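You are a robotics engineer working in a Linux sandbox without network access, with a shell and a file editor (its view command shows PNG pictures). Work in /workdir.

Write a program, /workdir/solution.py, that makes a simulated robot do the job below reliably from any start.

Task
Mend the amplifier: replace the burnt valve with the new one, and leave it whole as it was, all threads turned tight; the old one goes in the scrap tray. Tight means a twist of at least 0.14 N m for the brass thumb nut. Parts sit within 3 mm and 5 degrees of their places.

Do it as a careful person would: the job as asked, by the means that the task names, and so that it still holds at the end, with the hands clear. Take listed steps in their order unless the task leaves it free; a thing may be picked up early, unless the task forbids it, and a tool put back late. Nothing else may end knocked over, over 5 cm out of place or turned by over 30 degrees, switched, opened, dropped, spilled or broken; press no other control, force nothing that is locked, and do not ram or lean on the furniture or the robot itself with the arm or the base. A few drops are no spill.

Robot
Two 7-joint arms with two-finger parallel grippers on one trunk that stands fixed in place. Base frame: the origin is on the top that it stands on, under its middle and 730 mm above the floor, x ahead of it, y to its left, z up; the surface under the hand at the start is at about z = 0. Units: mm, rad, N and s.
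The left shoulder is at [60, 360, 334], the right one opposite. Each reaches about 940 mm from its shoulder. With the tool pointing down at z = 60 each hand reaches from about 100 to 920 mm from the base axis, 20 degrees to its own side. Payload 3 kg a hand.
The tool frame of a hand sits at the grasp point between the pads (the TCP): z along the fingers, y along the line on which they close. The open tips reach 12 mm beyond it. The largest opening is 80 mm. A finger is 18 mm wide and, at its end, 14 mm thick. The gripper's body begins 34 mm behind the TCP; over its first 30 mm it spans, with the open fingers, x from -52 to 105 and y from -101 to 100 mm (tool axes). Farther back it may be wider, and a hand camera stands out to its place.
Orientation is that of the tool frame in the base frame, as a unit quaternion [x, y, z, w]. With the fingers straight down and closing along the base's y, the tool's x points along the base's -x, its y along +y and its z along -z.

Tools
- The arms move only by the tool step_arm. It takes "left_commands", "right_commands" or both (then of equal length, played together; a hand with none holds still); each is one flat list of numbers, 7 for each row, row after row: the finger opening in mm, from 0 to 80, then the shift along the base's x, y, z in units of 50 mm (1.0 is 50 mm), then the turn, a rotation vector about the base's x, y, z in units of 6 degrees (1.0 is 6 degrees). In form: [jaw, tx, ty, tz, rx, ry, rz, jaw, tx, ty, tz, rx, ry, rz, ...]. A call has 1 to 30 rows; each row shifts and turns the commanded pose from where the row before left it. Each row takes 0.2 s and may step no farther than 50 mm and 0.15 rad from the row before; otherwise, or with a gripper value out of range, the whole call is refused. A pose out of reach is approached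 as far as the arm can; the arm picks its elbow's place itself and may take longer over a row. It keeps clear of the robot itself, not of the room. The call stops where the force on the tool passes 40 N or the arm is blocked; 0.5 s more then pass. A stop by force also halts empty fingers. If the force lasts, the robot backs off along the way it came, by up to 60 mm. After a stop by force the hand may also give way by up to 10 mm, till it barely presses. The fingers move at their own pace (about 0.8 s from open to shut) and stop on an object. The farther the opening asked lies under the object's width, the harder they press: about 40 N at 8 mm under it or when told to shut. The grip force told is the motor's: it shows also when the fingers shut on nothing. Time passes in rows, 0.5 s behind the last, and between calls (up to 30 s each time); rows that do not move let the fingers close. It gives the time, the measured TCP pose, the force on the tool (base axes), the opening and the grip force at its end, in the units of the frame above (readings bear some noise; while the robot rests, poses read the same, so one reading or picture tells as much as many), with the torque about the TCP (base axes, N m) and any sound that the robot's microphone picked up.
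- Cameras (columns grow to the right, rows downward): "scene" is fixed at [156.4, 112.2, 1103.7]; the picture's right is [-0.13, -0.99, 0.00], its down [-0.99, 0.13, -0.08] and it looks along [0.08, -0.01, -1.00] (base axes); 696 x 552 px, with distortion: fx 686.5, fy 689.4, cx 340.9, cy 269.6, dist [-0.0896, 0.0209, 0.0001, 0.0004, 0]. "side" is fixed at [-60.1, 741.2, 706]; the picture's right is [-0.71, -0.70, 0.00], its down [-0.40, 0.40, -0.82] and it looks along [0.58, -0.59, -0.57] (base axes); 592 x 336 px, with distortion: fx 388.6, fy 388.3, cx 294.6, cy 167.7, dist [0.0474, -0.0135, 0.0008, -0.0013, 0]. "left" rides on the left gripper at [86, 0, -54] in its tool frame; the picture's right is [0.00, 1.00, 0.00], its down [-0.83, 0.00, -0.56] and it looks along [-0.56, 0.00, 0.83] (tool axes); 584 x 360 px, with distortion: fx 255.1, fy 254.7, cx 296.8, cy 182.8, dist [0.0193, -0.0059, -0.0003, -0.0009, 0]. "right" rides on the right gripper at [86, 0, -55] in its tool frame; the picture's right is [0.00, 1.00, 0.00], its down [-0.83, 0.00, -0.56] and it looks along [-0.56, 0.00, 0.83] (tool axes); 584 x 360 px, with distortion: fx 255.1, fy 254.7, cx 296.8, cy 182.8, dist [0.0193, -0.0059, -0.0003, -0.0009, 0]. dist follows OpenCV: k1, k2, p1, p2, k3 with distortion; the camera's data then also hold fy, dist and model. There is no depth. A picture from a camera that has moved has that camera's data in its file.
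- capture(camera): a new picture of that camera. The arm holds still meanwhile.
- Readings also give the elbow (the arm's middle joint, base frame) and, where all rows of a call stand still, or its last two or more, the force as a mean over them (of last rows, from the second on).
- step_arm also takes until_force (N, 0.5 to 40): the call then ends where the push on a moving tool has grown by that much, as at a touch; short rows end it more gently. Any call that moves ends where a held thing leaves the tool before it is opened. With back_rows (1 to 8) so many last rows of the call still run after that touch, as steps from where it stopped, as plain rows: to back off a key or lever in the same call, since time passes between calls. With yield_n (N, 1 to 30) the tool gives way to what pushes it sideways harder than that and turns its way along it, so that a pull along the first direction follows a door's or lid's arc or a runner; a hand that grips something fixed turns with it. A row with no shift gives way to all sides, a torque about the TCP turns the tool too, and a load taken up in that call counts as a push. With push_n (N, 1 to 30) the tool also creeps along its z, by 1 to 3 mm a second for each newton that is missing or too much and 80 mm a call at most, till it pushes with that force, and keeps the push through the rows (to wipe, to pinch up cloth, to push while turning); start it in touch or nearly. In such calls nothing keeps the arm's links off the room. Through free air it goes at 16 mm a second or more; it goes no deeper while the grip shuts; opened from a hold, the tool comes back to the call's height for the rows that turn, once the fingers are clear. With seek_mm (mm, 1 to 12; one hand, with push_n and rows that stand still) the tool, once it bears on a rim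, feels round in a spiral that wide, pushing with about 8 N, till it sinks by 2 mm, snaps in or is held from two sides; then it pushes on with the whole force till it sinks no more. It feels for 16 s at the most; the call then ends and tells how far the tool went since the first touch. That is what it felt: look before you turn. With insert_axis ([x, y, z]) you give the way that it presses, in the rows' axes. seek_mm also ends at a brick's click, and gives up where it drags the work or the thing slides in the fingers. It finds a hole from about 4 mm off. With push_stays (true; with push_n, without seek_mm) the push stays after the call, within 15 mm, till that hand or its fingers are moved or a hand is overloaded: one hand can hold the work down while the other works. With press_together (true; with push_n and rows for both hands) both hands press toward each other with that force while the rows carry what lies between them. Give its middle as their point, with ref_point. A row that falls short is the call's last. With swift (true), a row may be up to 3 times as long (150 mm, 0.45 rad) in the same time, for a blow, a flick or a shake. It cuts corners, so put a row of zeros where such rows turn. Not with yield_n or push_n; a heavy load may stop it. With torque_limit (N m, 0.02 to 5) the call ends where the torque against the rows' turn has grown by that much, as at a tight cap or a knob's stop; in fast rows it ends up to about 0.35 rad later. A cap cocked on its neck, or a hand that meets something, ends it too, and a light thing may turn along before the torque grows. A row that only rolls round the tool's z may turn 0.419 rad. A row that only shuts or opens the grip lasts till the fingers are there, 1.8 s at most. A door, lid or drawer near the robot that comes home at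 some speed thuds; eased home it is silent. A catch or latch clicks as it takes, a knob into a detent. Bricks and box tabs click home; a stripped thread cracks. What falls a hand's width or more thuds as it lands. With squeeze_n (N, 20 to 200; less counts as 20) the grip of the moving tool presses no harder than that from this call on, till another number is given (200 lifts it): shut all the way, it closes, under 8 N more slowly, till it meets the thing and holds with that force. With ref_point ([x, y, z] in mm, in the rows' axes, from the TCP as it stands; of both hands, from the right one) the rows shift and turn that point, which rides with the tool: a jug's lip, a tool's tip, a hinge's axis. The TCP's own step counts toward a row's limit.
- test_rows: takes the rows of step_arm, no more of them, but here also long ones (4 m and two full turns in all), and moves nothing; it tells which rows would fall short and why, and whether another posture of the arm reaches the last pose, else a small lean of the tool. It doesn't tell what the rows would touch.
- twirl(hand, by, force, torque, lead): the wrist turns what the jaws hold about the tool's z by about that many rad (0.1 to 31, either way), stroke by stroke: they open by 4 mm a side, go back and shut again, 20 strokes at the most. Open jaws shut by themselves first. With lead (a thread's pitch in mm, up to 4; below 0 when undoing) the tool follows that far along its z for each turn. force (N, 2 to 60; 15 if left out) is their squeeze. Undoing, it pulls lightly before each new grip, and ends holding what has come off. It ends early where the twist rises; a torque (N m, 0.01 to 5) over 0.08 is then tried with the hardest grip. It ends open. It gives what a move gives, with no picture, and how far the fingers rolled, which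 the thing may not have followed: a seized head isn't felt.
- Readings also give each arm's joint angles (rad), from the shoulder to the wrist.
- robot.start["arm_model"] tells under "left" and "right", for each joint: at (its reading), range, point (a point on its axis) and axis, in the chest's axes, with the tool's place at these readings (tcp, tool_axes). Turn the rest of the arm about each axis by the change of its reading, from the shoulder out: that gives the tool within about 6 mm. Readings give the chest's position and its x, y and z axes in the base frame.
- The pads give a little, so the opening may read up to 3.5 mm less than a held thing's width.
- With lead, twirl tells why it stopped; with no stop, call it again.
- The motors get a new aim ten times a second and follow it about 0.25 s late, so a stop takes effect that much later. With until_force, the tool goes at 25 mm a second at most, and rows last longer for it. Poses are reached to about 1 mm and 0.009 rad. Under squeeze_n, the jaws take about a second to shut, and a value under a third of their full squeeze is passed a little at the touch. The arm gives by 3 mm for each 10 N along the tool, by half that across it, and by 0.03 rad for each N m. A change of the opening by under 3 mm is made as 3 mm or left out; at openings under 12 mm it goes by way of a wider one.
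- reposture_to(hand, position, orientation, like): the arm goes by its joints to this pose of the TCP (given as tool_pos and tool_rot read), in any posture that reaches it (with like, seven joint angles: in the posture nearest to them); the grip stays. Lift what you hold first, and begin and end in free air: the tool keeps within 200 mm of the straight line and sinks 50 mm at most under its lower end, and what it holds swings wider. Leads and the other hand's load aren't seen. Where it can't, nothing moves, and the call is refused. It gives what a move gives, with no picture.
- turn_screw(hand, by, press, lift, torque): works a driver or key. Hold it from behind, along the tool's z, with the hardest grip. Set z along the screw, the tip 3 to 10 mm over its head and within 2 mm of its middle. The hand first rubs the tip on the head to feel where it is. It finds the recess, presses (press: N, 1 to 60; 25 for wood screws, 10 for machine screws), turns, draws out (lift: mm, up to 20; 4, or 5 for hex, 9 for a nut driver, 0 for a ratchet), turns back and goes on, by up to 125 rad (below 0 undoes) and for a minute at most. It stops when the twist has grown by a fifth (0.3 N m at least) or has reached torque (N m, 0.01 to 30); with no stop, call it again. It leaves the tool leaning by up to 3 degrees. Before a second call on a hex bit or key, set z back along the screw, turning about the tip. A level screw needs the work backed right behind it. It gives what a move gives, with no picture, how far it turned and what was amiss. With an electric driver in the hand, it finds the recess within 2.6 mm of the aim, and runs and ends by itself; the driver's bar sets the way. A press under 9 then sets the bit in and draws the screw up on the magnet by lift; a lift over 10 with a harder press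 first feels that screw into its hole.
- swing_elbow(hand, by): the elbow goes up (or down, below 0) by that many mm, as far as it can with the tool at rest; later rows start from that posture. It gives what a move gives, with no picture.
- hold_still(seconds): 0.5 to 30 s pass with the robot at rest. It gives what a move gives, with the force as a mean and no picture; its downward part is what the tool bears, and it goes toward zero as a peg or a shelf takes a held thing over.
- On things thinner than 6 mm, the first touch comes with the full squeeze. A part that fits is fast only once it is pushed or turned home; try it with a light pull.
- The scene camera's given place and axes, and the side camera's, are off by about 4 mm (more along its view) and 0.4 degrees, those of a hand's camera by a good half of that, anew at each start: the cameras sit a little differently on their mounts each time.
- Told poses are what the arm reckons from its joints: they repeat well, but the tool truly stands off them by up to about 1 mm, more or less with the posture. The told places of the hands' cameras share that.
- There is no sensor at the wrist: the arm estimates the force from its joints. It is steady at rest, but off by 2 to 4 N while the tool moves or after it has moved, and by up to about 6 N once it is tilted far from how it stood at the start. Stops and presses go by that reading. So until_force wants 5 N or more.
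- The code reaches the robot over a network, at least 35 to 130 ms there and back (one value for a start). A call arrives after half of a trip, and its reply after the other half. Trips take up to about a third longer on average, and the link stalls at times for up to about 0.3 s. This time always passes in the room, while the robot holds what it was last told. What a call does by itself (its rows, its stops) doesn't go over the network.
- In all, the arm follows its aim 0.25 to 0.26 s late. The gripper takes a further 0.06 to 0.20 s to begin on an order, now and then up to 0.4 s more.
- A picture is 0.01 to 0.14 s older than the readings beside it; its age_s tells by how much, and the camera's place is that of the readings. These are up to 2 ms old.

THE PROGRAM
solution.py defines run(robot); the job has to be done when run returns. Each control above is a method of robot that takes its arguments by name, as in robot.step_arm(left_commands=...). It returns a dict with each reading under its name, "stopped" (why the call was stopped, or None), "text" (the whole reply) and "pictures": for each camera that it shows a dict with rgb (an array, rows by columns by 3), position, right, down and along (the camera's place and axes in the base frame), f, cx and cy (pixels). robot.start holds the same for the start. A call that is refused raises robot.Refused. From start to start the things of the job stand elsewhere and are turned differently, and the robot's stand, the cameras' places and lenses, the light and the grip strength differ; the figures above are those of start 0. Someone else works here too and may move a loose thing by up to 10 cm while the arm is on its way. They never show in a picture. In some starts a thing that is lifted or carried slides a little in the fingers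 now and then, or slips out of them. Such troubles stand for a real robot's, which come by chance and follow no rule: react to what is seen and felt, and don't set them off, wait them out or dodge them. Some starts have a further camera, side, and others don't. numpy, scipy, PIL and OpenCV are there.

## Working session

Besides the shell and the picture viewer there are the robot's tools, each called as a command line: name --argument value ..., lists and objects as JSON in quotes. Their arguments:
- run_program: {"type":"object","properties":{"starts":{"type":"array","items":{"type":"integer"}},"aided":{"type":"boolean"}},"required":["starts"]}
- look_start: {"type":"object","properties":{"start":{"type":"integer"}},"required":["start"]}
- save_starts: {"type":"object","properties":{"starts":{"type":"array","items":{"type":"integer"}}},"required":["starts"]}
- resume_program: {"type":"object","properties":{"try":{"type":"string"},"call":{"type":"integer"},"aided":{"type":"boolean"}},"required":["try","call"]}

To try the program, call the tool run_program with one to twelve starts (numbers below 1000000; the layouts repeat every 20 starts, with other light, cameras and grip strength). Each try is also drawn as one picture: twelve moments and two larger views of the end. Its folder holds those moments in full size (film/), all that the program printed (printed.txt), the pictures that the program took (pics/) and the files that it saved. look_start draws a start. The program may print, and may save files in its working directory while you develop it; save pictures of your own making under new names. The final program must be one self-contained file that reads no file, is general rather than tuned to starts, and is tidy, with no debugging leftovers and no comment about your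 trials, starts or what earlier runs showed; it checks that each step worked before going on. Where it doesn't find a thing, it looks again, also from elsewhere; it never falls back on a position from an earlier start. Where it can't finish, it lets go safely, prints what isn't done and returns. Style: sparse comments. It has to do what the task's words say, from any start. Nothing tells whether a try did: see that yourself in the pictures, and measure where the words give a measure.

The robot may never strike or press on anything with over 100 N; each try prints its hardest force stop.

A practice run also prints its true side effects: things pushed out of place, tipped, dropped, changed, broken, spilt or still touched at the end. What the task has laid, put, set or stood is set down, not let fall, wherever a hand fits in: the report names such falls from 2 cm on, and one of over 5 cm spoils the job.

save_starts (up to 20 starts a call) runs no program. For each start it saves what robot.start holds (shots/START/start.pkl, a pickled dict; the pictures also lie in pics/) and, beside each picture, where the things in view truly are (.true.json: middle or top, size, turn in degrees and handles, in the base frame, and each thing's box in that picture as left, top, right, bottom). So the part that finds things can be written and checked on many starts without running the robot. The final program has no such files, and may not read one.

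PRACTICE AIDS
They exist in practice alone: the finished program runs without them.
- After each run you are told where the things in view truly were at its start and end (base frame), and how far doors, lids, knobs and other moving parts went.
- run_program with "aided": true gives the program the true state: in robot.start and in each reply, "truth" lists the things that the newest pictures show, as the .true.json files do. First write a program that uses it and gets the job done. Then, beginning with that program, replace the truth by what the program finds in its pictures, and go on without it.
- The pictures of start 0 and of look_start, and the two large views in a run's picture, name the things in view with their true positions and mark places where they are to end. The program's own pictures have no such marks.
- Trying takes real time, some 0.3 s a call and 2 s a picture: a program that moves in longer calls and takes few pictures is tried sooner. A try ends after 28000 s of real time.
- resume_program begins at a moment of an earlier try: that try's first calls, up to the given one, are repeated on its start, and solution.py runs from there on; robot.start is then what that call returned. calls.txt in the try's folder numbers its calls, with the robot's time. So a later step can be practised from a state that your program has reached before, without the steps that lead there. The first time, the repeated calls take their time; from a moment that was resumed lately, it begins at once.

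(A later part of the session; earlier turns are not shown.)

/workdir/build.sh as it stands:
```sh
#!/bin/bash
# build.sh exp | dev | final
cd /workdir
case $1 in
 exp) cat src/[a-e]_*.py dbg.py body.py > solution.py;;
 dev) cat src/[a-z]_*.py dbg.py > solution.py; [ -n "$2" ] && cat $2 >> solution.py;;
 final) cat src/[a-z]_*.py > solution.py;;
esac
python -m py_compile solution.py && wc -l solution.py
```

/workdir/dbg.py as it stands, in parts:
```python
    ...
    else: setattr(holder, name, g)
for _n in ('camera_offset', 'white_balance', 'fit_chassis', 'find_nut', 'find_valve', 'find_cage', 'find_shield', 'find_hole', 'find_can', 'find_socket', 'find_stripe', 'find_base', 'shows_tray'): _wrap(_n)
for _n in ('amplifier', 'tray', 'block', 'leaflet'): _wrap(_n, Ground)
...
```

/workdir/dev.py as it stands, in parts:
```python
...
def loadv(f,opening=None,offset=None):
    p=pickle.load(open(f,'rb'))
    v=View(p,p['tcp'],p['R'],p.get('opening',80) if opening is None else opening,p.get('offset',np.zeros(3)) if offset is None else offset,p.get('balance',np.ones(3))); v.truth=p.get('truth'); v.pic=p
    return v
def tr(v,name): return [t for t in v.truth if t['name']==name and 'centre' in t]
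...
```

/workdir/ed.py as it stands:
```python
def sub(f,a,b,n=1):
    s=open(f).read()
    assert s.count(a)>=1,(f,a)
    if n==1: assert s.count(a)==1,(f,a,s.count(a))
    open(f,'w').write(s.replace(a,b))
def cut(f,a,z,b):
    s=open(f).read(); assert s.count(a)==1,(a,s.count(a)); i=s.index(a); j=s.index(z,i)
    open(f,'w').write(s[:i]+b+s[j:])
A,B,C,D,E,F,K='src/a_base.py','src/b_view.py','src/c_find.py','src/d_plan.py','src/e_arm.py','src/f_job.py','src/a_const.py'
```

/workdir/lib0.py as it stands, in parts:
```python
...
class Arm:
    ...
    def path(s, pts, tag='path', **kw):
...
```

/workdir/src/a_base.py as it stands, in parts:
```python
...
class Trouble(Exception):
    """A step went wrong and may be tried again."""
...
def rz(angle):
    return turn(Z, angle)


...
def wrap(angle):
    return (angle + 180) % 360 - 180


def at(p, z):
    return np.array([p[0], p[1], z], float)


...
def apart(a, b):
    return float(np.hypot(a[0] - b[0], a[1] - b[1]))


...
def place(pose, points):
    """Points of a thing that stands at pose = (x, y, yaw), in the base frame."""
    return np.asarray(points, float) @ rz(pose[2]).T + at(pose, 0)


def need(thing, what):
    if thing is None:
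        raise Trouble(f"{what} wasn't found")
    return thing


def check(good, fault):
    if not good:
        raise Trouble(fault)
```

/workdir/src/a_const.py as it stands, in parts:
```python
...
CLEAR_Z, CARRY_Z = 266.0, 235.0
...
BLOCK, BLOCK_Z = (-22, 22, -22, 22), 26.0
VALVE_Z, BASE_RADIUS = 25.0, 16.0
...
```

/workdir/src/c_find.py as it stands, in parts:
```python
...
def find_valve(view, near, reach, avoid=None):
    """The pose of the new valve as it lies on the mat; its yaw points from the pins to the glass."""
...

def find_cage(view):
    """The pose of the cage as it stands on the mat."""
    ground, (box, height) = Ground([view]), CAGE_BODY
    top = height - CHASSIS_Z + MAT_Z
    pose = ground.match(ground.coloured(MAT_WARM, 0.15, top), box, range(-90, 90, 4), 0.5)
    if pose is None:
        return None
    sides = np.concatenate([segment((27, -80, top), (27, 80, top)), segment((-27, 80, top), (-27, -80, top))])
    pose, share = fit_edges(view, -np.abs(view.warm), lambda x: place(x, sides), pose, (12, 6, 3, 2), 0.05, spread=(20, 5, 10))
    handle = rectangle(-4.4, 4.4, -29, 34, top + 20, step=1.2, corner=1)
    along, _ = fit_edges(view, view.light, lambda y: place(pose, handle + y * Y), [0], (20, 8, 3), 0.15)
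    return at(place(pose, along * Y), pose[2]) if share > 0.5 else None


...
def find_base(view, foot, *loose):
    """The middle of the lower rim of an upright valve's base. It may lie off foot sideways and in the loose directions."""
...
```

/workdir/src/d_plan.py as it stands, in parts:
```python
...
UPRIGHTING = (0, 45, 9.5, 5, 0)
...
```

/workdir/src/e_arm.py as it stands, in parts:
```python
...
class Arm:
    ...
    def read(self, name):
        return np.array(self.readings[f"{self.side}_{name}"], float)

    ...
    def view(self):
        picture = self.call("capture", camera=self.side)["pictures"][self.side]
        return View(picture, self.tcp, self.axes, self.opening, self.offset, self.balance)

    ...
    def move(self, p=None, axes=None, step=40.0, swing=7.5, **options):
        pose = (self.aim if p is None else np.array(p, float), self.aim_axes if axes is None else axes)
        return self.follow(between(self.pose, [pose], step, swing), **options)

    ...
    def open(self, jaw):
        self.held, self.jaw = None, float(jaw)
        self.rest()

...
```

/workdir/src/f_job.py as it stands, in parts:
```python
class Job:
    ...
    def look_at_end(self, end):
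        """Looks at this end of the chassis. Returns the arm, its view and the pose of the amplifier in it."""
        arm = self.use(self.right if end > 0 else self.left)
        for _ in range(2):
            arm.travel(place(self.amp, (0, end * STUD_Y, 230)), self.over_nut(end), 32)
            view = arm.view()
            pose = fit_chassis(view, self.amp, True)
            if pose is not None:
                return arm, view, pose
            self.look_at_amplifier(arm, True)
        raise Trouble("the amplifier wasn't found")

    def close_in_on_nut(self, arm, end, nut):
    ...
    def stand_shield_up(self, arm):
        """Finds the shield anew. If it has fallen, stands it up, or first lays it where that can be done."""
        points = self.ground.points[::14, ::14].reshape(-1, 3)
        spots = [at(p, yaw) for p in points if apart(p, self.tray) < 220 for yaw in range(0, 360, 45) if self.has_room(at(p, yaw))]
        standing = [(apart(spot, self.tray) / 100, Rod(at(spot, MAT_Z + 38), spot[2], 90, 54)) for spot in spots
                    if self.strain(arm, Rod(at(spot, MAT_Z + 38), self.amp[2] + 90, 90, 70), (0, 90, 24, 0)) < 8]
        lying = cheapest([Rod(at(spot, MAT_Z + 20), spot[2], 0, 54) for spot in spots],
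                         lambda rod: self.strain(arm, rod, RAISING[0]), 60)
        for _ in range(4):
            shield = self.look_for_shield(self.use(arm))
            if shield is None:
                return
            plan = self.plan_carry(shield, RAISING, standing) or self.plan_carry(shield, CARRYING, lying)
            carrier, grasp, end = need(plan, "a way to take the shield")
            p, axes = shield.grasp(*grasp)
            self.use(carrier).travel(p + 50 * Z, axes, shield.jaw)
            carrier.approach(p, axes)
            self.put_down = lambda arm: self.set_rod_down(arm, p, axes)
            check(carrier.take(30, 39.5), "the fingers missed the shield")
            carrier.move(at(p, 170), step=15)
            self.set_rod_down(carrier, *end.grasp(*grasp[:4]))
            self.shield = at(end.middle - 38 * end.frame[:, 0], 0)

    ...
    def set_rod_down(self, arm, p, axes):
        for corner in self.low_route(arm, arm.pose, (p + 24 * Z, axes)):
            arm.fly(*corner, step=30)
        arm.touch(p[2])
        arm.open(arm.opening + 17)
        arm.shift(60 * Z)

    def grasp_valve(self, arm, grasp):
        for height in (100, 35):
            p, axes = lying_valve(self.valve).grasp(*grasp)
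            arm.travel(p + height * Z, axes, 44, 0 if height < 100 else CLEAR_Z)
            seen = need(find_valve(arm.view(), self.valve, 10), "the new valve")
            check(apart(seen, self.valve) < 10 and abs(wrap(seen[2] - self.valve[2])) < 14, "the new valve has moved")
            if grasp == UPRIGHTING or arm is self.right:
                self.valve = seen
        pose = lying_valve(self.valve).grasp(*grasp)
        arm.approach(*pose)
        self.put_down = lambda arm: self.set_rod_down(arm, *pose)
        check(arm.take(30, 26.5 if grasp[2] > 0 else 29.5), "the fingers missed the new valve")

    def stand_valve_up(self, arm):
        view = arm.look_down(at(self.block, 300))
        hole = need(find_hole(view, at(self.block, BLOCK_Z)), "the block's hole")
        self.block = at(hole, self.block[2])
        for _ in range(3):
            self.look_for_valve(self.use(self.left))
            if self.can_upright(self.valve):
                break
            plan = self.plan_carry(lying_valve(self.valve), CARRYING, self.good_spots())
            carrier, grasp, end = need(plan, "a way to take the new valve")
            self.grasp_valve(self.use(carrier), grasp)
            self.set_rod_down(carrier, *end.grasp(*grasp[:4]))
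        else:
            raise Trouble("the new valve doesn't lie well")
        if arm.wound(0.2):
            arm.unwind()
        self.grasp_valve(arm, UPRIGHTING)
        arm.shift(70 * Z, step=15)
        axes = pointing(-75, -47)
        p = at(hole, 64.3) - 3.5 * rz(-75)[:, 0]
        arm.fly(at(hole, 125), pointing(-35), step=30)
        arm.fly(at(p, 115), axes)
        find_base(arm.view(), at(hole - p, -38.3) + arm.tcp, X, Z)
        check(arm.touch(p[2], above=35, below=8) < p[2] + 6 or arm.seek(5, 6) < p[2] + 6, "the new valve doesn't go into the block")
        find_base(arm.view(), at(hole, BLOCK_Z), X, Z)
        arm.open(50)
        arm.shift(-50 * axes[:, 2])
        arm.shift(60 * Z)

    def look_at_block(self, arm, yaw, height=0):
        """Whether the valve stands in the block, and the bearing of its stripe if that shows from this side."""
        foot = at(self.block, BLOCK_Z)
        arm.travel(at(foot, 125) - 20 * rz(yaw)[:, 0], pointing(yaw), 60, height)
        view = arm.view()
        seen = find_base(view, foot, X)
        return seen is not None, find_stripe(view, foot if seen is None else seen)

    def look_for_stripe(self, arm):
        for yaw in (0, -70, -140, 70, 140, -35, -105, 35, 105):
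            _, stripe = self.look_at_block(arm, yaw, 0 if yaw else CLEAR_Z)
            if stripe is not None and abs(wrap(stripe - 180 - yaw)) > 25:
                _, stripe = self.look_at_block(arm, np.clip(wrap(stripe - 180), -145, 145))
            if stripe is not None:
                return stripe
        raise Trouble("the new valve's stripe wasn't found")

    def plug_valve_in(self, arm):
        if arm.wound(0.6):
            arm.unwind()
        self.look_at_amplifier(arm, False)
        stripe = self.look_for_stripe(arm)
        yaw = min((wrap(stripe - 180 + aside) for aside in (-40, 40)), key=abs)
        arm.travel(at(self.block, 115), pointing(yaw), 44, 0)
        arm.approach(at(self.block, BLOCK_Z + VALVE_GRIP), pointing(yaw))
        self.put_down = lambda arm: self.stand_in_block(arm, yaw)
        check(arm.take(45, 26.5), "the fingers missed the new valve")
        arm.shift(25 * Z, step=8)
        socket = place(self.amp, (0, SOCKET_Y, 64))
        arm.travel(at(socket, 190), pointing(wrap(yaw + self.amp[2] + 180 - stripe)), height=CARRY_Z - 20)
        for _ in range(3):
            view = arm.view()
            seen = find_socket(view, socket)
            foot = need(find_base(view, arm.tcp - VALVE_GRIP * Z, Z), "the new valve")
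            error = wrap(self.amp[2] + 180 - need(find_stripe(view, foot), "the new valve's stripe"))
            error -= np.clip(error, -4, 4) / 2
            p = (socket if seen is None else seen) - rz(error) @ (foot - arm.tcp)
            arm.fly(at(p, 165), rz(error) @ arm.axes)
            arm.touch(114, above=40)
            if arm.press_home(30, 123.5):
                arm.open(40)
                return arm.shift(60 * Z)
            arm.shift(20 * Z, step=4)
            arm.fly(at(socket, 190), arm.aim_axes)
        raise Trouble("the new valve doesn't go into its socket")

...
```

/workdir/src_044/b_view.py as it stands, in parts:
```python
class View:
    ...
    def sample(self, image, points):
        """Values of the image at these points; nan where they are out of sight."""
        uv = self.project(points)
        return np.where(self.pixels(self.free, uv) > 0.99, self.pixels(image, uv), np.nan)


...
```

View /workdir/v/m.png

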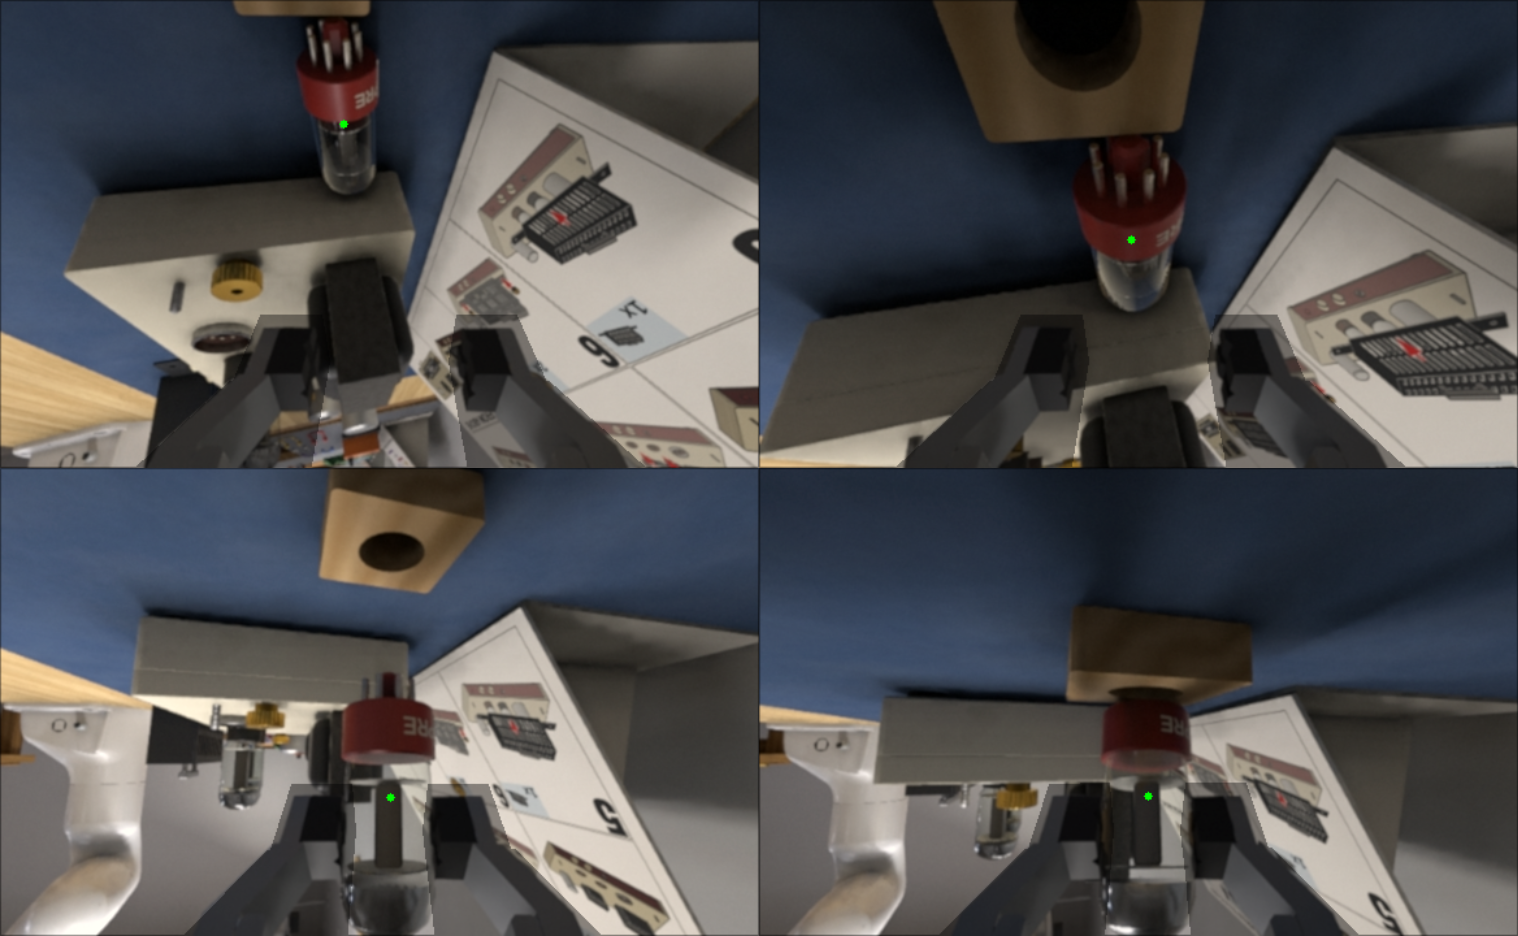

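```bash
cd /workdir && cat > t.py <<'E'
from ed import *
sub(C,'def find_cage(view):','''def shows_valve(view, pose):
    """Whether the red base of the lying valve is still at this pose."""
    spots = [(t, 15 * np.sin(a), VALVE_Z + 15 * np.cos(a)) for t in (-25, -19, -13) for a in np.radians([-50, -25, 0, 25, 50])]
    return (view.sample(view.red, place(pose, spots)) > 0.17).mean() > 0.75


def find_cage(view):''')
sub(F,'''            seen = need(find_valve(arm.view(), self.valve, 10), "the new valve")
            check(apart(seen, self.valve) < 10 and abs(wrap(seen[2] - self.valve[2])) < 14, "the new valve has moved")
            if grasp == UPRIGHTING or arm is self.right:
                self.valve = seen
''','''            view = arm.view()
            seen = find_valve(view, self.valve, 10)
            if seen is None or apart(seen, self.valve) > 10 or abs(wrap(seen[2] - self.valve[2])) > 14:
                check(shows_valve(view, self.valve), "the new valve has moved")
            elif grasp == UPRIGHTING or arm is self.right:
                self.valve = seen
''')
sub(F,'self.put_down = lambda arm: self.set_rod_down(arm, *pose)','self.put_down = lambda arm: self.put_back(arm, *pose)')
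sub(F,'self.put_down = lambda arm: self.set_rod_down(arm, p, axes)','self.put_down = lambda arm: self.put_back(arm, p, axes)')
sub(F,'    def grasp_valve(self','''    def put_back(self, arm, p, axes):
        arm.move(at(arm.aim, max(arm.aim[2], 125)), step=15)
        self.set_rod_down(arm, p, axes)

    def grasp_valve(self''')
sub(F,'''        find_base(arm.view(), at(hole - p, -38.3) + arm.tcp, X, Z)
''','''        self.check_upright(arm)
''')
sub(F,'''        find_base(arm.view(), at(hole, BLOCK_Z), X, Z)
''','''        self.check_upright(arm)
''')
sub(F,'    def stand_valve_up(self','''    def check_upright(self, arm):
        foot = arm.tcp + 10 * rz(-75)[:, 0] - 41.5 * Z
        seen = find_base(arm.view(), foot, X, Z)
        check(seen is not None and np.linalg.norm(seen - foot) < 7, "the new valve has slid in the fingers")

    def stand_valve_up(self''')
cut(F,'    def look_for_stripe','    def plug_valve_in','''    def look_for_stripe(self, arm):
        misses = 0
        for yaw in (0, -70, -140, 70, 140, -35, -105, 35, 105):
            stands, stripe = self.look_at_block(arm, yaw, 0 if yaw else CLEAR_Z)
            misses = 0 if stands else misses + 1
            check(misses < 3, "the new valve doesn't stand in the block")
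            if stripe is not None and abs(wrap(stripe - 180 - yaw)) > 25:
                _, stripe = self.look_at_block(arm, np.clip(wrap(stripe - 180), -145, 145))
            if stripe is not None:
                return stripe
        raise Trouble("the new valve's stripe wasn't found")

''')
sub('dbg.py',"'shows_tray')","'shows_tray', 'shows_valve')")
E
python t.py; cat > t.py <<'E'
from dev import *
import re,collections
res=collections.Counter()
for f in sorted(glob.glob('runs/04[1-7]_start*/p*_grasp_valve.pkl')):
    v=loadv(f); T=tr(v,'new valve')
    if not T: continue
    n=int(re.search(r'/p(\d+)',f).group(1))
    log=open(os.path.dirname(f)+'/log.txt').read()
    m=re.search(r'\n%d PIC.*?= find_valve (None|\[[^\]]*\]) <- \[\'\[([^\]]*)\]'%n,log,re.S)
    pose=np.array([float(x) for x in m.group(2).split()])
    d=apart(pose,T[0]['centre'])
    spots = [(t, 15 * np.sin(a), VALVE_Z + 15 * np.cos(a)) for t in (-25, -19, -13) for a in np.radians([-50, -25, 0, 25, 50])]
    s=(v.sample(v.red, place(pose, spots)) > 0.17).mean()
    if s<0.9 or d>6 or m.group(1)=='None': print(f,m.group(1),round(d,1),round(s,2))
    res[(d>6,s>0.75)]+=1
print(res)
E
python t.py
```

```text
runs/041_start21/p0208_r_grasp_valve.pkl [256.89 183.81 189.  ] 4.5 0.87
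runs/041_start21/p0232_l_grasp_valve.pkl [332.17 353.34   1.5 ] 0.5 0.87
runs/041_start21/p0255_l_grasp_valve.pkl [331.88 353.16   1.  ] 0.8 0.87
runs/041_start21/p0278_l_grasp_valve.pkl [331.99 353.12   1.  ] 1.1 0.87
runs/041_start21/p0301_l_grasp_valve.pkl [332.09 353.     1.  ] 0.6 0.87
runs/041_start21/p0324_l_grasp_valve.pkl [332.3  353.43   1.5 ] 0.3 0.87
runs/041_start21/p0326_l_grasp_valve.pkl [331.64 353.61   1.5 ] 0.6 0.87
runs/041_start22/p0236_l_grasp_valve.pkl [334.02 353.88   1.  ] 0.9 0.87
runs/041_start22/p0257_l_grasp_valve.pkl [334.11 353.46   1.5 ] 1.7 0.87
runs/041_start22/p0282_l_grasp_valve.pkl [334.53 353.31   0.5 ] 0.8 0.87
runs/041_start22/p0326_l_grasp_valve.pkl [334.8  353.29   1.5 ] 2.2 0.87
runs/041_start24/p0205_r_grasp_valve.pkl [272.46 159.02 294.  ] 2.6 0.87
runs/041_start24/p0207_r_grasp_valve.pkl [271.31 159.91 292.  ] 8.3 0.87
runs/041_start25/p0206_r_grasp_valve.pkl [254.14 150.71 156.5 ] 1.5 0.87
runs/041_start25/p0231_l_grasp_valve.pkl [336.61 353.81   0.5 ] 0.7 0.87
runs/041_start25/p0233_l_grasp_valve.pkl None 68.0 0.0
runs/041_start26/p0221_r_grasp_valve.pkl [261.89 153.99  54.  ] 0.4 0.87
runs/041_start26/p0246_l_grasp_valve.pkl [375.11 344.44   2.  ] 0.7 0.87
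runs/041_start27/p0218_l_grasp_valve.pkl [385.2  323.83 273.5 ] 2.6 0.73
runs/041_start27/p0220_l_grasp_valve.pkl None 74.9 0.0
runs/041_start27/p0240_l_grasp_valve.pkl [323.02 402.96 293.5 ] 2.0 0.87
runs/041_start27/p0242_l_grasp_valve.pkl [323.03 403.55 293.  ] 1.4 0.87
runs/041_start27/p0327_l_grasp_valve.pkl [416.3 414.3 301.5] 2.0 0.87
runs/041_start27/p0350_l_grasp_valve.pkl [416.19 414.35 301.5 ] 2.1 0.87
runs/041_start27/p0373_l_grasp_valve.pkl [416.19 414.54 301.  ] 1.8 0.87
runs/041_start28/p0206_r_grasp_valve.pkl [354.33 262.83 226.5 ] 1.6 0.87
runs/041_start28/p0208_r_grasp_valve.pkl [352.76 261.63 229.  ] 5.6 0.87
runs/041_start28/p0232_l_grasp_valve.pkl [329.42 325.11  -2.  ] 0.7 0.87
runs/041_start28/p0234_l_grasp_valve.pkl [329.21 325.44  -2.5 ] 1.0 0.87
runs/041_start32/p0221_r_grasp_valve.pkl [251.51 141.22 249.5 ] 4.5 0.87
runs/041_start32/p0244_l_grasp_valve.pkl [332.09 374.53   4.5 ] 0.5 0.87
runs/041_start33/p0205_r_grasp_valve.pkl [299.47 282.38  60.  ] 0.3 0.87
runs/041_start33/p0229_l_grasp_valve.pkl [314.27 355.4    0.5 ] 0.6 0.87
runs/041_start33/p0231_l_grasp_valve.pkl None 72.4 0.0
runs/041_start36/p0205_l_grasp_valve.pkl [392.07 297.92  92.  ] 0.6 0.87
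runs/041_start36/p0207_l_grasp_valve.pkl [392.07 297.61  92.5 ] 0.6 0.87
runs/041_start36/p0229_l_grasp_valve.pkl [396.02 434.89 330.5 ] 1.2 0.87
runs/041_start36/p0231_l_grasp_valve.pkl [395.29 435.35 331.5 ] 1.1 0.87
runs/041_start37/p0219_l_grasp_valve.pkl [410.36 442.54  86.  ] 1.1 0.87
runs/041_start37/p0221_l_grasp_valve.pkl [409.69 442.54  86.  ] 1.1 0.87
runs/041_start37/p0244_l_grasp_valve.pkl [436.2 466.    1.5] 0.4 0.87
runs/041_start39/p0241_r_grasp_valve.pkl [340.39 288.05 144.5 ] 3.6 0.87
runs/041_start39/p0263_l_grasp_valve.pkl [334.21 355.65  -0.5 ] 0.6 0.87
runs/041_start39/p0265_l_grasp_valve.pkl [333.42 355.86   0.  ] 0.4 0.87
runs/041_start39/p0355_l_grasp_valve.pkl [334.22 355.44  -1.  ] 0.7 0.87
runs/041_start39/p0357_l_grasp_valve.pkl [333.24 355.89   0.  ] 0.6 0.87
runs/044_start100/p0205_l_grasp_valve.pkl [387.74 397.26 239.  ] 2.5 0.67
runs/044_start100/p0207_l_grasp_valve.pkl None 2.5 0.67
runs/044_start100/p0232_r_grasp_valve.pkl [384.43 389.27 240.  ] 7.1 0.87
runs/044_start100/p0256_l_grasp_valve.pkl [286.79 404.82  -0.5 ] 0.9 0.87
runs/044_start103/p0205_l_grasp_valve.pkl [391.2  293.11  89.5 ] 1.0 0.87
runs/044_start103/p0207_l_grasp_valve.pkl [391.69 293.54  87.5 ] 1.0 0.87
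runs/044_start103/p0227_l_grasp_valve.pkl [434.37 365.07   0.5 ] 1.0 0.87
runs/044_start103/p0229_l_grasp_valve.pkl [433.52 365.25   0.5 ] 1.0 0.87
runs/044_start104/p0206_r_grasp_valve.pkl [272.39 160.03 294.  ] 3.4 0.8
runs/044_start104/p0208_r_grasp_valve.pkl [272.12 160.58 292.5 ] 7.4 1.0
runs/044_start104/p0256_l_grasp_valve.pkl None 77.6 0.0
runs/044_start104/p0276_l_grasp_valve.pkl [342.85 440.87 344.  ] 1.4 0.8
runs/044_start107/p0211_r_grasp_valve.pkl [383.72 317.34 272.5 ] 1.2 0.87
runs/044_start107/p0213_r_grasp_valve.pkl [384.54 315.74 275.5 ] 7.0 0.93
runs/044_start107/p0238_l_grasp_valve.pkl [368.08 396.59   0.  ] 0.6 0.87
runs/044_start107/p0240_l_grasp_valve.pkl [367.74 396.55   0.  ] 0.6 0.87
runs/044_start109/p0211_l_grasp_valve.pkl [338.97 369.28  55.5 ] 1.3 0.87
runs/044_start111/p0220_r_grasp_valve.pkl [339.02 366.79 104.  ] 1.1 0.8
runs/044_start111/p0222_r_grasp_valve.pkl [338.93 365.98 104.5 ] 2.0 0.87
runs/044_start111/p0245_l_grasp_valve.pkl [377.23 392.84   1.  ] 1.1 0.87
runs/044_start114/p0206_r_grasp_valve.pkl [354.13 351.95 149.5 ] 1.6 0.87
runs/044_start114/p0232_l_grasp_valve.pkl [293.99 355.11   2.5 ] 0.2 0.87
runs/044_start21/p0206_r_grasp_valve.pkl [257.62 184.64 187.  ] 1.7 0.87
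runs/044_start21/p0241_r_grasp_valve.pkl [255.4  185.48 186.5 ] 1.5 0.87
runs/044_start21/p0267_l_grasp_valve.pkl [293.37 353.02   1.  ] 0.7 0.87
runs/044_start22/p0209_r_grasp_valve.pkl [355.21 252.86 304.5 ] 2.6 0.87
runs/044_start25/p0207_r_grasp_valve.pkl [254.23 151.3  156.5 ] 1.2 0.87
runs/044_start27/p0226_r_grasp_valve.pkl [385.56 318.81 276.  ] 1.9 0.87
runs/044_start27/p0228_r_grasp_valve.pkl [385.27 318.51 276.  ] 5.2 0.87
runs/044_start27/p0253_l_grasp_valve.pkl [372.56 392.62  -1.  ] 1.6 0.87
runs/044_start39/p0201_r_grasp_valve.pkl None 75.6 0.0
runs/047_start27/p0219_r_grasp_valve.pkl None 66.7 0.0
runs/047_start27/p0242_l_grasp_valve.pkl [322.78 402.96 293.5 ] 2.0 0.87
runs/047_start27/p0244_l_grasp_valve.pkl [322.83 403.71 293.5 ] 1.6 0.87
runs/047_start27/p0309_l_grasp_valve.pkl [438.63 261.14 273.  ] 2.7 0.8
runs/047_start27/p0311_l_grasp_valve.pkl None 2.7 0.8
runs/047_start27/p0334_l_grasp_valve.pkl [438.58 261.28 272.  ] 2.9 0.73
runs/047_start27/p0336_l_grasp_valve.pkl None 2.9 0.67
runs/047_start27/p0385_l_grasp_valve.pkl [415.31 433.72 331.  ] 1.5 0.87
Counter({(False, np.True_): 141, (True, np.False_): 6, (False, np.False_): 5, (True, np.True_): 4})
```

```bash
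cd /workdir && sed -i 's/> 0.17).mean() > 0.75/> 0.17).mean() >= 0.6/' src/c_find.py && ./build.sh dev
```

```text
1522 solution.py
```

run_program --starts '[120,121,122,123,125,126,128,130,132,133,135,136]' --aided true

```text
start 120: the program ran to its end; ended at 757 s after 495 calls; force stops 0; side effects: none; picture: runs/048_start120/film.png
truly, at the start (base frame, mm): valve cage middle [352.0, 125.0, 117.0], turned -90.0 degrees; new valve middle [389.0, 397.0, 25.0], turned -123.0 degrees; output valve middle [352.0, 125.0, 93.0], turned -90.0 degrees; rectifier valve middle [352.0, 69.0, 90.0], turned -90.0 degrees; valve shield middle [352.0, 181.0, 98.0], turned -90.0 degrees; brass thumb nut middle [352.0, 249.0, 70.0], turned -90.0 degrees; brass thumb nut middle [352.0, 1.0, 70.0], turned -90.0 degrees; scrap tray top [439.0, -165.0, 14.0], turned -90.0 degrees; leaflet middle [604.0, 125.0, 143.0], turned -90.0 degrees; amplifier chassis middle [385.0, 125.0, 66.0], turned -90.0 degrees; scrap tray middle [439.0, -165.0, 24.0], turned -90.0 degrees; blue job board middle [440.0, 125.0, 13.0], turned -90.0 degrees
truly, at the end (base frame, mm): valve cage middle [353.0, 124.0, 117.0], turned -90.0 degrees; new valve middle [353.0, 181.0, 88.0], turned -91.0 degrees; output valve middle [353.0, 125.0, 93.0], turned -90.0 degrees; rectifier valve middle [353.0, 69.0, 90.0], turned -90.0 degrees; valve shield middle [353.0, 181.0, 98.0], turned -90.0 degrees; brass thumb nut middle [353.0, 249.0, 70.0], turned -34.0 degrees; brass thumb nut middle [353.0, 1.0, 70.0], turned -72.0 degrees; burnt valve middle [438.0, -165.0, 29.0], turned -71.0 degrees; scrap tray top [439.0, -165.0, 14.0], turned -90.0 degrees

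start 121: the program ran to its end; ended at 792 s after 499 calls; force stops 0; side effects: none; picture: runs/048_start121/film.png
truly, at the start (base frame, mm): valve cage middle [352.0, 75.0, 117.0], turned -90.0 degrees; new valve middle [261.0, 184.0, 25.0], turned -173.0 degrees; output valve middle [352.0, 75.0, 93.0], turned -90.0 degrees; rectifier valve middle [352.0, 19.0, 90.0], turned -90.0 degrees; valve shield middle [352.0, 131.0, 98.0], turned -90.0 degrees; brass thumb nut middle [352.0, 199.0, 70.0], turned -90.0 degrees; brass thumb nut middle [352.0, -49.0, 70.0], turned -90.0 degrees; scrap tray top [439.0, -215.0, 14.0], turned -90.0 degrees; scrap tray middle [439.0, -215.0, 24.0], turned -90.0 degrees; leaflet middle [604.0, 75.0, 143.0], turned -90.0 degrees; amplifier chassis middle [385.0, 75.0, 66.0], turned -90.0 degrees; blue job board middle [440.0, 75.0, 13.0], turned -90.0 degrees
truly, at the end (base frame, mm): valve cage middle [353.0, 74.0, 117.0], turned -90.0 degrees; new valve middle [353.0, 131.0, 88.0], turned -90.0 degrees; output valve middle [353.0, 75.0, 93.0], turned -90.0 degrees; rectifier valve middle [353.0, 19.0, 90.0], turned -90.0 degrees; valve shield middle [353.0, 131.0, 98.0], turned -90.0 degrees; brass thumb nut middle [353.0, 199.0, 70.0], turned 176.0 degrees; brass thumb nut middle [353.0, -49.0, 70.0], turned -179.0 degrees; burnt valve middle [439.0, -210.0, 29.0], turned -72.0 degrees; scrap tray top [439.0, -215.0, 14.0], turned -90.0 degrees

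start 122: the program ran to its end; ended at 798 s after 515 calls; force stops 0; side effects: none; picture: runs/048_start122/film.png
truly, at the start (base frame, mm): valve cage middle [352.0, 75.0, 117.0], turned -90.0 degrees; new valve middle [353.0, 257.0, 25.0], turned -56.0 degrees; output valve middle [352.0, 75.0, 93.0], turned -90.0 degrees; rectifier valve middle [352.0, 19.0, 90.0], turned -90.0 degrees; valve shield middle [352.0, 131.0, 98.0], turned -90.0 degrees; brass thumb nut middle [352.0, 199.0, 70.0], turned -90.0 degrees; brass thumb nut middle [352.0, -49.0, 70.0], turned -90.0 degrees; scrap tray top [439.0, -215.0, 14.0], turned -90.0 degrees; scrap tray middle [439.0, -215.0, 24.0], turned -90.0 degrees; leaflet middle [604.0, 75.0, 143.0], turned -90.0 degrees; amplifier chassis middle [385.0, 75.0, 66.0], turned -90.0 degrees
truly, at the end (base frame, mm): valve cage middle [354.0, 75.0, 117.0], turned -90.0 degrees; new valve middle [353.0, 131.0, 87.0], turned -89.0 degrees; output valve middle [353.0, 75.0, 93.0], turned -90.0 degrees; rectifier valve middle [353.0, 19.0, 90.0], turned -90.0 degrees; valve shield middle [353.0, 131.0, 98.0], turned -90.0 degrees; brass thumb nut middle [353.0, 199.0, 70.0], turned -66.0 degrees; brass thumb nut middle [353.0, -49.0, 70.0], turned -111.0 degrees; burnt valve middle [429.0, -213.0, 28.0], turned -153.0 degrees; scrap tray top [440.0, -215.0, 14.0], turned -90.0 degrees

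start 123: the program ran to its end; ended at 755 s after 493 calls; force stops 0; side effects: none; picture: runs/048_start123/film.png
truly, at the start (base frame, mm): valve cage middle [352.0, 25.0, 117.0], turned -90.0 degrees; new valve middle [391.0, 294.0, 25.0], turned 89.0 degrees; output valve middle [352.0, 25.0, 93.0], turned -90.0 degrees; rectifier valve middle [352.0, -31.0, 90.0], turned -90.0 degrees; valve shield middle [352.0, 81.0, 98.0], turned -90.0 degrees; brass thumb nut middle [352.0, 149.0, 70.0], turned -90.0 degrees; brass thumb nut middle [352.0, -99.0, 70.0], turned -90.0 degrees; scrap tray top [439.0, -265.0, 14.0], turned -90.0 degrees; leaflet middle [604.0, 25.0, 143.0], turned -90.0 degrees; amplifier chassis middle [385.0, 25.0, 66.0], turned -90.0 degrees; scrap tray middle [439.0, -265.0, 24.0], turned -90.0 degrees; blue job board middle [440.0, 25.0, 13.0], turned -90.0 degrees
truly, at the end (base frame, mm): valve cage middle [353.0, 25.0, 117.0], turned -90.0 degrees; new valve middle [353.0, 81.0, 88.0], turned -90.0 degrees; output valve middle [352.0, 25.0, 93.0], turned -90.0 degrees; rectifier valve middle [352.0, -31.0, 90.0], turned -90.0 degrees; valve shield middle [352.0, 81.0, 98.0], turned -88.0 degrees; brass thumb nut middle [352.0, 149.0, 70.0], turned -158.0 degrees; brass thumb nut middle [352.0, -99.0, 70.0], turned 81.0 degrees; burnt valve middle [433.0, -272.0, 28.0], turned -153.0 degrees; scrap tray top [440.0, -265.0, 14.0], turned -90.0 degrees
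! 153 ['take_off_shield', 'set_shield_down'] a part slipped out of the hand

start 125: the program ran to its end; ended at 726 s after 480 calls; force stops 0; side effects: none; picture: runs/048_start125/film.png
truly, at the start (base frame, mm): valve cage middle [352.0, 75.0, 117.0], turned -90.0 degrees; new valve middle [255.0, 154.0, 25.0], turned 155.0 degrees; output valve middle [352.0, 75.0, 93.0], turned -90.0 degrees; rectifier valve middle [352.0, 19.0, 90.0], turned -90.0 degrees; valve shield middle [352.0, 131.0, 98.0], turned -90.0 degrees; brass thumb nut middle [352.0, 199.0, 70.0], turned -90.0 degrees; brass thumb nut middle [352.0, -49.0, 70.0], turned -90.0 degrees; scrap tray top [439.0, -215.0, 14.0], turned -90.0 degrees; leaflet middle [604.0, 75.0, 143.0], turned -90.0 degrees; amplifier chassis middle [385.0, 75.0, 66.0], turned -90.0 degrees; blue job board middle [440.0, 75.0, 13.0], turned -90.0 degrees; scrap tray middle [439.0, -215.0, 24.0], turned -90.0 degrees
truly, at the end (base frame, mm): valve cage middle [353.0, 75.0, 117.0], turned -90.0 degrees; new valve middle [353.0, 131.0, 87.0], turned -89.0 degrees; output valve middle [352.0, 75.0, 93.0], turned -90.0 degrees; rectifier valve middle [352.0, 19.0, 90.0], turned -90.0 degrees; valve shield middle [353.0, 131.0, 98.0], turned -90.0 degrees; brass thumb nut middle [353.0, 199.0, 70.0], turned -154.0 degrees; brass thumb nut middle [352.0, -49.0, 70.0], turned -141.0 degrees; burnt valve middle [430.0, -217.0, 28.0], turned -152.0 degrees; scrap tray top [440.0, -215.0, 14.0], turned -90.0 degrees
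! 66 ['take_off_nut', 'lay_nut_down'] a part slipped out of the hand

start 126: the program ran to its end; ended at 726 s after 489 calls; force stops 0; side effects: none; picture: runs/048_start126/film.png
truly, at the start (base frame, mm): valve cage middle [352.0, 25.0, 117.0], turned -90.0 degrees; new valve middle [262.0, 155.0, 25.0], turned 53.0 degrees; output valve middle [352.0, 25.0, 93.0], turned -90.0 degrees; rectifier valve middle [353.0, -31.0, 90.0], turned -90.0 degrees; valve shield middle [352.0, 81.0, 98.0], turned -90.0 degrees; brass thumb nut middle [352.0, 149.0, 70.0], turned -90.0 degrees; brass thumb nut middle [353.0, -99.0, 70.0], turned -90.0 degrees; scrap tray top [440.0, -265.0, 14.0], turned -90.0 degrees; leaflet middle [604.0, 25.0, 143.0], turned -90.0 degrees; scrap tray middle [440.0, -265.0, 24.0], turned -90.0 degrees
truly, at the end (base frame, mm): valve cage middle [353.0, 25.0, 117.0], turned -90.0 degrees; new valve middle [353.0, 81.0, 87.0], turned -90.0 degrees; output valve middle [353.0, 25.0, 93.0], turned -90.0 degrees; rectifier valve middle [353.0, -31.0, 90.0], turned -90.0 degrees; valve shield middle [353.0, 81.0, 98.0], turned -91.0 degrees; brass thumb nut middle [353.0, 149.0, 70.0], turned 89.0 degrees; brass thumb nut middle [353.0, -99.0, 70.0], turned 171.0 degrees; burnt valve middle [437.0, -275.0, 28.0], turned -157.0 degrees; scrap tray top [440.0, -265.0, 14.0], turned -90.0 degrees

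start 128: the program ran to its end; ended at 723 s after 479 calls; force stops 0; side effects: none; picture: runs/048_start128/film.png
truly, at the start (base frame, mm): valve cage middle [352.0, 25.0, 117.0], turned -90.0 degrees; new valve middle [358.0, 267.0, 25.0], turned -133.0 degrees; output valve middle [352.0, 25.0, 93.0], turned -90.0 degrees; rectifier valve middle [353.0, -31.0, 90.0], turned -90.0 degrees; valve shield middle [352.0, 81.0, 98.0], turned -90.0 degrees; brass thumb nut middle [352.0, 149.0, 70.0], turned -90.0 degrees; brass thumb nut middle [353.0, -99.0, 70.0], turned -90.0 degrees; scrap tray top [440.0, -265.0, 14.0], turned -90.0 degrees; leaflet middle [604.0, 25.0, 143.0], turned -90.0 degrees; scrap tray middle [440.0, -265.0, 24.0], turned -90.0 degrees; amplifier chassis middle [385.0, 25.0, 66.0], turned -90.0 degrees; blue job board middle [440.0, 25.0, 13.0], turned -90.0 degrees
truly, at the end (base frame, mm): valve cage middle [353.0, 25.0, 117.0], turned -90.0 degrees; new valve middle [353.0, 81.0, 88.0], turned -90.0 degrees; output valve middle [353.0, 25.0, 93.0], turned -90.0 degrees; rectifier valve middle [353.0, -31.0, 90.0], turned -90.0 degrees; valve shield middle [353.0, 81.0, 98.0], turned -90.0 degrees; brass thumb nut middle [353.0, 149.0, 70.0], turned -52.0 degrees; brass thumb nut middle [353.0, -99.0, 70.0], turned -136.0 degrees; burnt valve middle [433.0, -264.0, 28.0], turned -160.0 degrees; scrap tray top [440.0, -265.0, 14.0], turned -90.0 degrees

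start 130: the program ran to its end; ended at 773 s after 506 calls; force stops 0; side effects: none; picture: runs/048_start130/film.png
truly, at the start (base frame, mm): valve cage middle [352.0, 75.0, 117.0], turned -90.0 degrees; new valve middle [373.0, 374.0, 25.0], turned -60.0 degrees; output valve middle [352.0, 75.0, 93.0], turned -90.0 degrees; rectifier valve middle [352.0, 19.0, 90.0], turned -90.0 degrees; valve shield middle [352.0, 131.0, 98.0], turned -90.0 degrees; brass thumb nut middle [352.0, 199.0, 70.0], turned -90.0 degrees; brass thumb nut middle [352.0, -49.0, 70.0], turned -90.0 degrees; scrap tray top [439.0, -215.0, 14.0], turned -90.0 degrees; leaflet middle [604.0, 75.0, 143.0], turned -90.0 degrees; amplifier chassis middle [385.0, 75.0, 66.0], turned -90.0 degrees
truly, at the end (base frame, mm): valve cage middle [353.0, 75.0, 117.0], turned -90.0 degrees; new valve middle [353.0, 131.0, 88.0], turned -90.0 degrees; output valve middle [353.0, 75.0, 93.0], turned -90.0 degrees; rectifier valve middle [353.0, 19.0, 90.0], turned -90.0 degrees; valve shield middle [352.0, 131.0, 98.0], turned -90.0 degrees; brass thumb nut middle [352.0, 199.0, 70.0], turned -147.0 degrees; brass thumb nut middle [353.0, -49.0, 70.0], turned -104.0 degrees; burnt valve middle [430.0, -213.0, 28.0], turned -153.0 degrees; scrap tray top [439.0, -215.0, 14.0], turned -90.0 degrees

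start 132: the program ran to its end; ended at 771 s after 517 calls; force stops 0; side effects: none; picture: runs/048_start132/film.png
truly, at the start (base frame, mm): valve cage middle [352.0, 75.0, 117.0], turned -90.0 degrees; new valve middle [253.0, 147.0, 25.0], turned -111.0 degrees; output valve middle [352.0, 75.0, 93.0], turned -90.0 degrees; rectifier valve middle [352.0, 19.0, 90.0], turned -90.0 degrees; valve shield middle [352.0, 131.0, 98.0], turned -90.0 degrees; brass thumb nut middle [352.0, 199.0, 70.0], turned -90.0 degrees; brass thumb nut middle [352.0, -49.0, 70.0], turned -90.0 degrees; scrap tray top [439.0, -215.0, 14.0], turned -90.0 degrees; leaflet middle [604.0, 75.0, 143.0], turned -90.0 degrees; amplifier chassis middle [385.0, 75.0, 66.0], turned -90.0 degrees; blue job board middle [440.0, 75.0, 13.0], turned -90.0 degrees; scrap tray middle [439.0, -215.0, 24.0], turned -90.0 degrees
truly, at the end (base frame, mm): valve cage middle [353.0, 74.0, 117.0], turned -90.0 degrees; new valve middle [352.0, 131.0, 88.0], turned -90.0 degrees; output valve middle [353.0, 75.0, 93.0], turned -90.0 degrees; rectifier valve middle [353.0, 19.0, 90.0], turned -90.0 degrees; valve shield middle [353.0, 131.0, 98.0], turned -89.0 degrees; brass thumb nut middle [352.0, 199.0, 70.0], turned -3.0 degrees; brass thumb nut middle [353.0, -49.0, 70.0], turned -43.0 degrees; burnt valve middle [431.0, -213.0, 28.0], turned -152.0 degrees; scrap tray top [440.0, -214.0, 14.0], turned -90.0 degrees
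! 405 ['put_on_nut', 'close_in_on_nut'] something was in the way of the fingers
! 417 ['put_on_nut', 'close_in_on_nut'] something was in the way of the fingers
! 429 ['put_on_nut', 'close_in_on_nut'] something was in the way of the fingers

start 133: the program ran to its end; ended at 784 s after 526 calls; force stops 0; side effects: none; picture: runs/048_start133/film.png
truly, at the start (base frame, mm): valve cage middle [352.0, 75.0, 117.0], turned -90.0 degrees; new valve middle [297.0, 283.0, 25.0], turned 60.0 degrees; output valve middle [352.0, 75.0, 93.0], turned -90.0 degrees; rectifier valve middle [352.0, 19.0, 90.0], turned -90.0 degrees; valve shield middle [352.0, 131.0, 98.0], turned -90.0 degrees; brass thumb nut middle [352.0, 199.0, 70.0], turned -90.0 degrees; brass thumb nut middle [352.0, -49.0, 70.0], turned -90.0 degrees; scrap tray top [439.0, -215.0, 14.0], turned -90.0 degrees; leaflet middle [604.0, 75.0, 143.0], turned -90.0 degrees
truly, at the end (base frame, mm): valve cage middle [353.0, 74.0, 117.0], turned -90.0 degrees; new valve middle [353.0, 131.0, 87.0], turned -89.0 degrees; output valve middle [353.0, 75.0, 93.0], turned -90.0 degrees; rectifier valve middle [353.0, 19.0, 90.0], turned -90.0 degrees; valve shield middle [353.0, 131.0, 98.0], turned -90.0 degrees; brass thumb nut middle [353.0, 199.0, 70.0], turned 51.0 degrees; brass thumb nut middle [353.0, -49.0, 70.0], turned 134.0 degrees; burnt valve middle [433.0, -223.0, 28.0], turned -153.0 degrees; scrap tray top [439.0, -215.0, 14.0], turned -90.0 degrees
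! 142 ['take_off_cage'] a part slipped out of the hand
! 340 ['put_on_nut', 'close_in_on_nut'] something was in the way of the fingers

start 135: the program ran to its end; ended at 715 s after 469 calls; force stops 0; side effects: none; picture: runs/048_start135/film.png
truly, at the start (base frame, mm): valve cage middle [352.0, 75.0, 117.0], turned -90.0 degrees; new valve middle [432.0, 372.0, 25.0], turned -25.0 degrees; output valve middle [352.0, 75.0, 93.0], turned -90.0 degrees; rectifier valve middle [352.0, 19.0, 90.0], turned -90.0 degrees; valve shield middle [352.0, 131.0, 98.0], turned -90.0 degrees; brass thumb nut middle [352.0, 199.0, 70.0], turned -90.0 degrees; brass thumb nut middle [352.0, -49.0, 70.0], turned -90.0 degrees; scrap tray top [439.0, -215.0, 14.0], turned -90.0 degrees; leaflet middle [604.0, 75.0, 143.0], turned -90.0 degrees; amplifier chassis middle [385.0, 75.0, 66.0], turned -90.0 degrees; blue job board middle [440.0, 75.0, 13.0], turned -90.0 degrees
truly, at the end (base frame, mm): valve cage middle [352.0, 75.0, 117.0], turned -90.0 degrees; output valve middle [353.0, 75.0, 93.0], turned -90.0 degrees; rectifier valve middle [353.0, 19.0, 90.0], turned -90.0 degrees; valve shield middle [353.0, 131.0, 98.0], turned -90.0 degrees; brass thumb nut middle [353.0, 199.0, 70.0], turned -136.0 degrees; brass thumb nut middle [352.0, -49.0, 70.0], turned -76.0 degrees; burnt valve middle [429.0, -207.0, 28.0], turned -159.0 degrees; scrap tray top [440.0, -215.0, 14.0], turned -90.0 degrees

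start 136: the program ran to its end; ended at 724 s after 472 calls; force stops 0; side effects: none; picture: runs/048_start136/film.png
truly, at the start (base frame, mm): valve cage middle [352.0, 75.0, 117.0], turned -90.0 degrees; new valve middle [392.0, 295.0, 25.0], turned 93.0 degrees; output valve middle [352.0, 75.0, 93.0], turned -90.0 degrees; rectifier valve middle [352.0, 19.0, 90.0], turned -90.0 degrees; valve shield middle [352.0, 131.0, 98.0], turned -90.0 degrees; brass thumb nut middle [352.0, 199.0, 70.0], turned -90.0 degrees; brass thumb nut middle [353.0, -49.0, 70.0], turned -90.0 degrees; scrap tray top [440.0, -215.0, 14.0], turned -90.0 degrees; leaflet middle [604.0, 75.0, 143.0], turned -90.0 degrees; scrap tray middle [440.0, -215.0, 24.0], turned -90.0 degrees; amplifier chassis middle [385.0, 75.0, 66.0], turned -90.0 degrees; blue job board middle [440.0, 75.0, 13.0], turned -90.0 degrees
truly, at the end (base frame, mm): valve cage middle [353.0, 75.0, 117.0], turned -90.0 degrees; new valve middle [353.0, 132.0, 87.0], turned -90.0 degrees; output valve middle [353.0, 76.0, 93.0], turned -90.0 degrees; rectifier valve middle [352.0, 20.0, 90.0], turned -90.0 degrees; valve shield middle [353.0, 132.0, 98.0], turned -90.0 degrees; brass thumb nut middle [353.0, 200.0, 70.0], turned 140.0 degrees; brass thumb nut middle [352.0, -48.0, 70.0], turned -113.0 degrees; burnt valve middle [439.0, -224.0, 28.0], turned -156.0 degrees; scrap tray top [440.0, -215.0, 14.0], turned -90.0 degrees
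```

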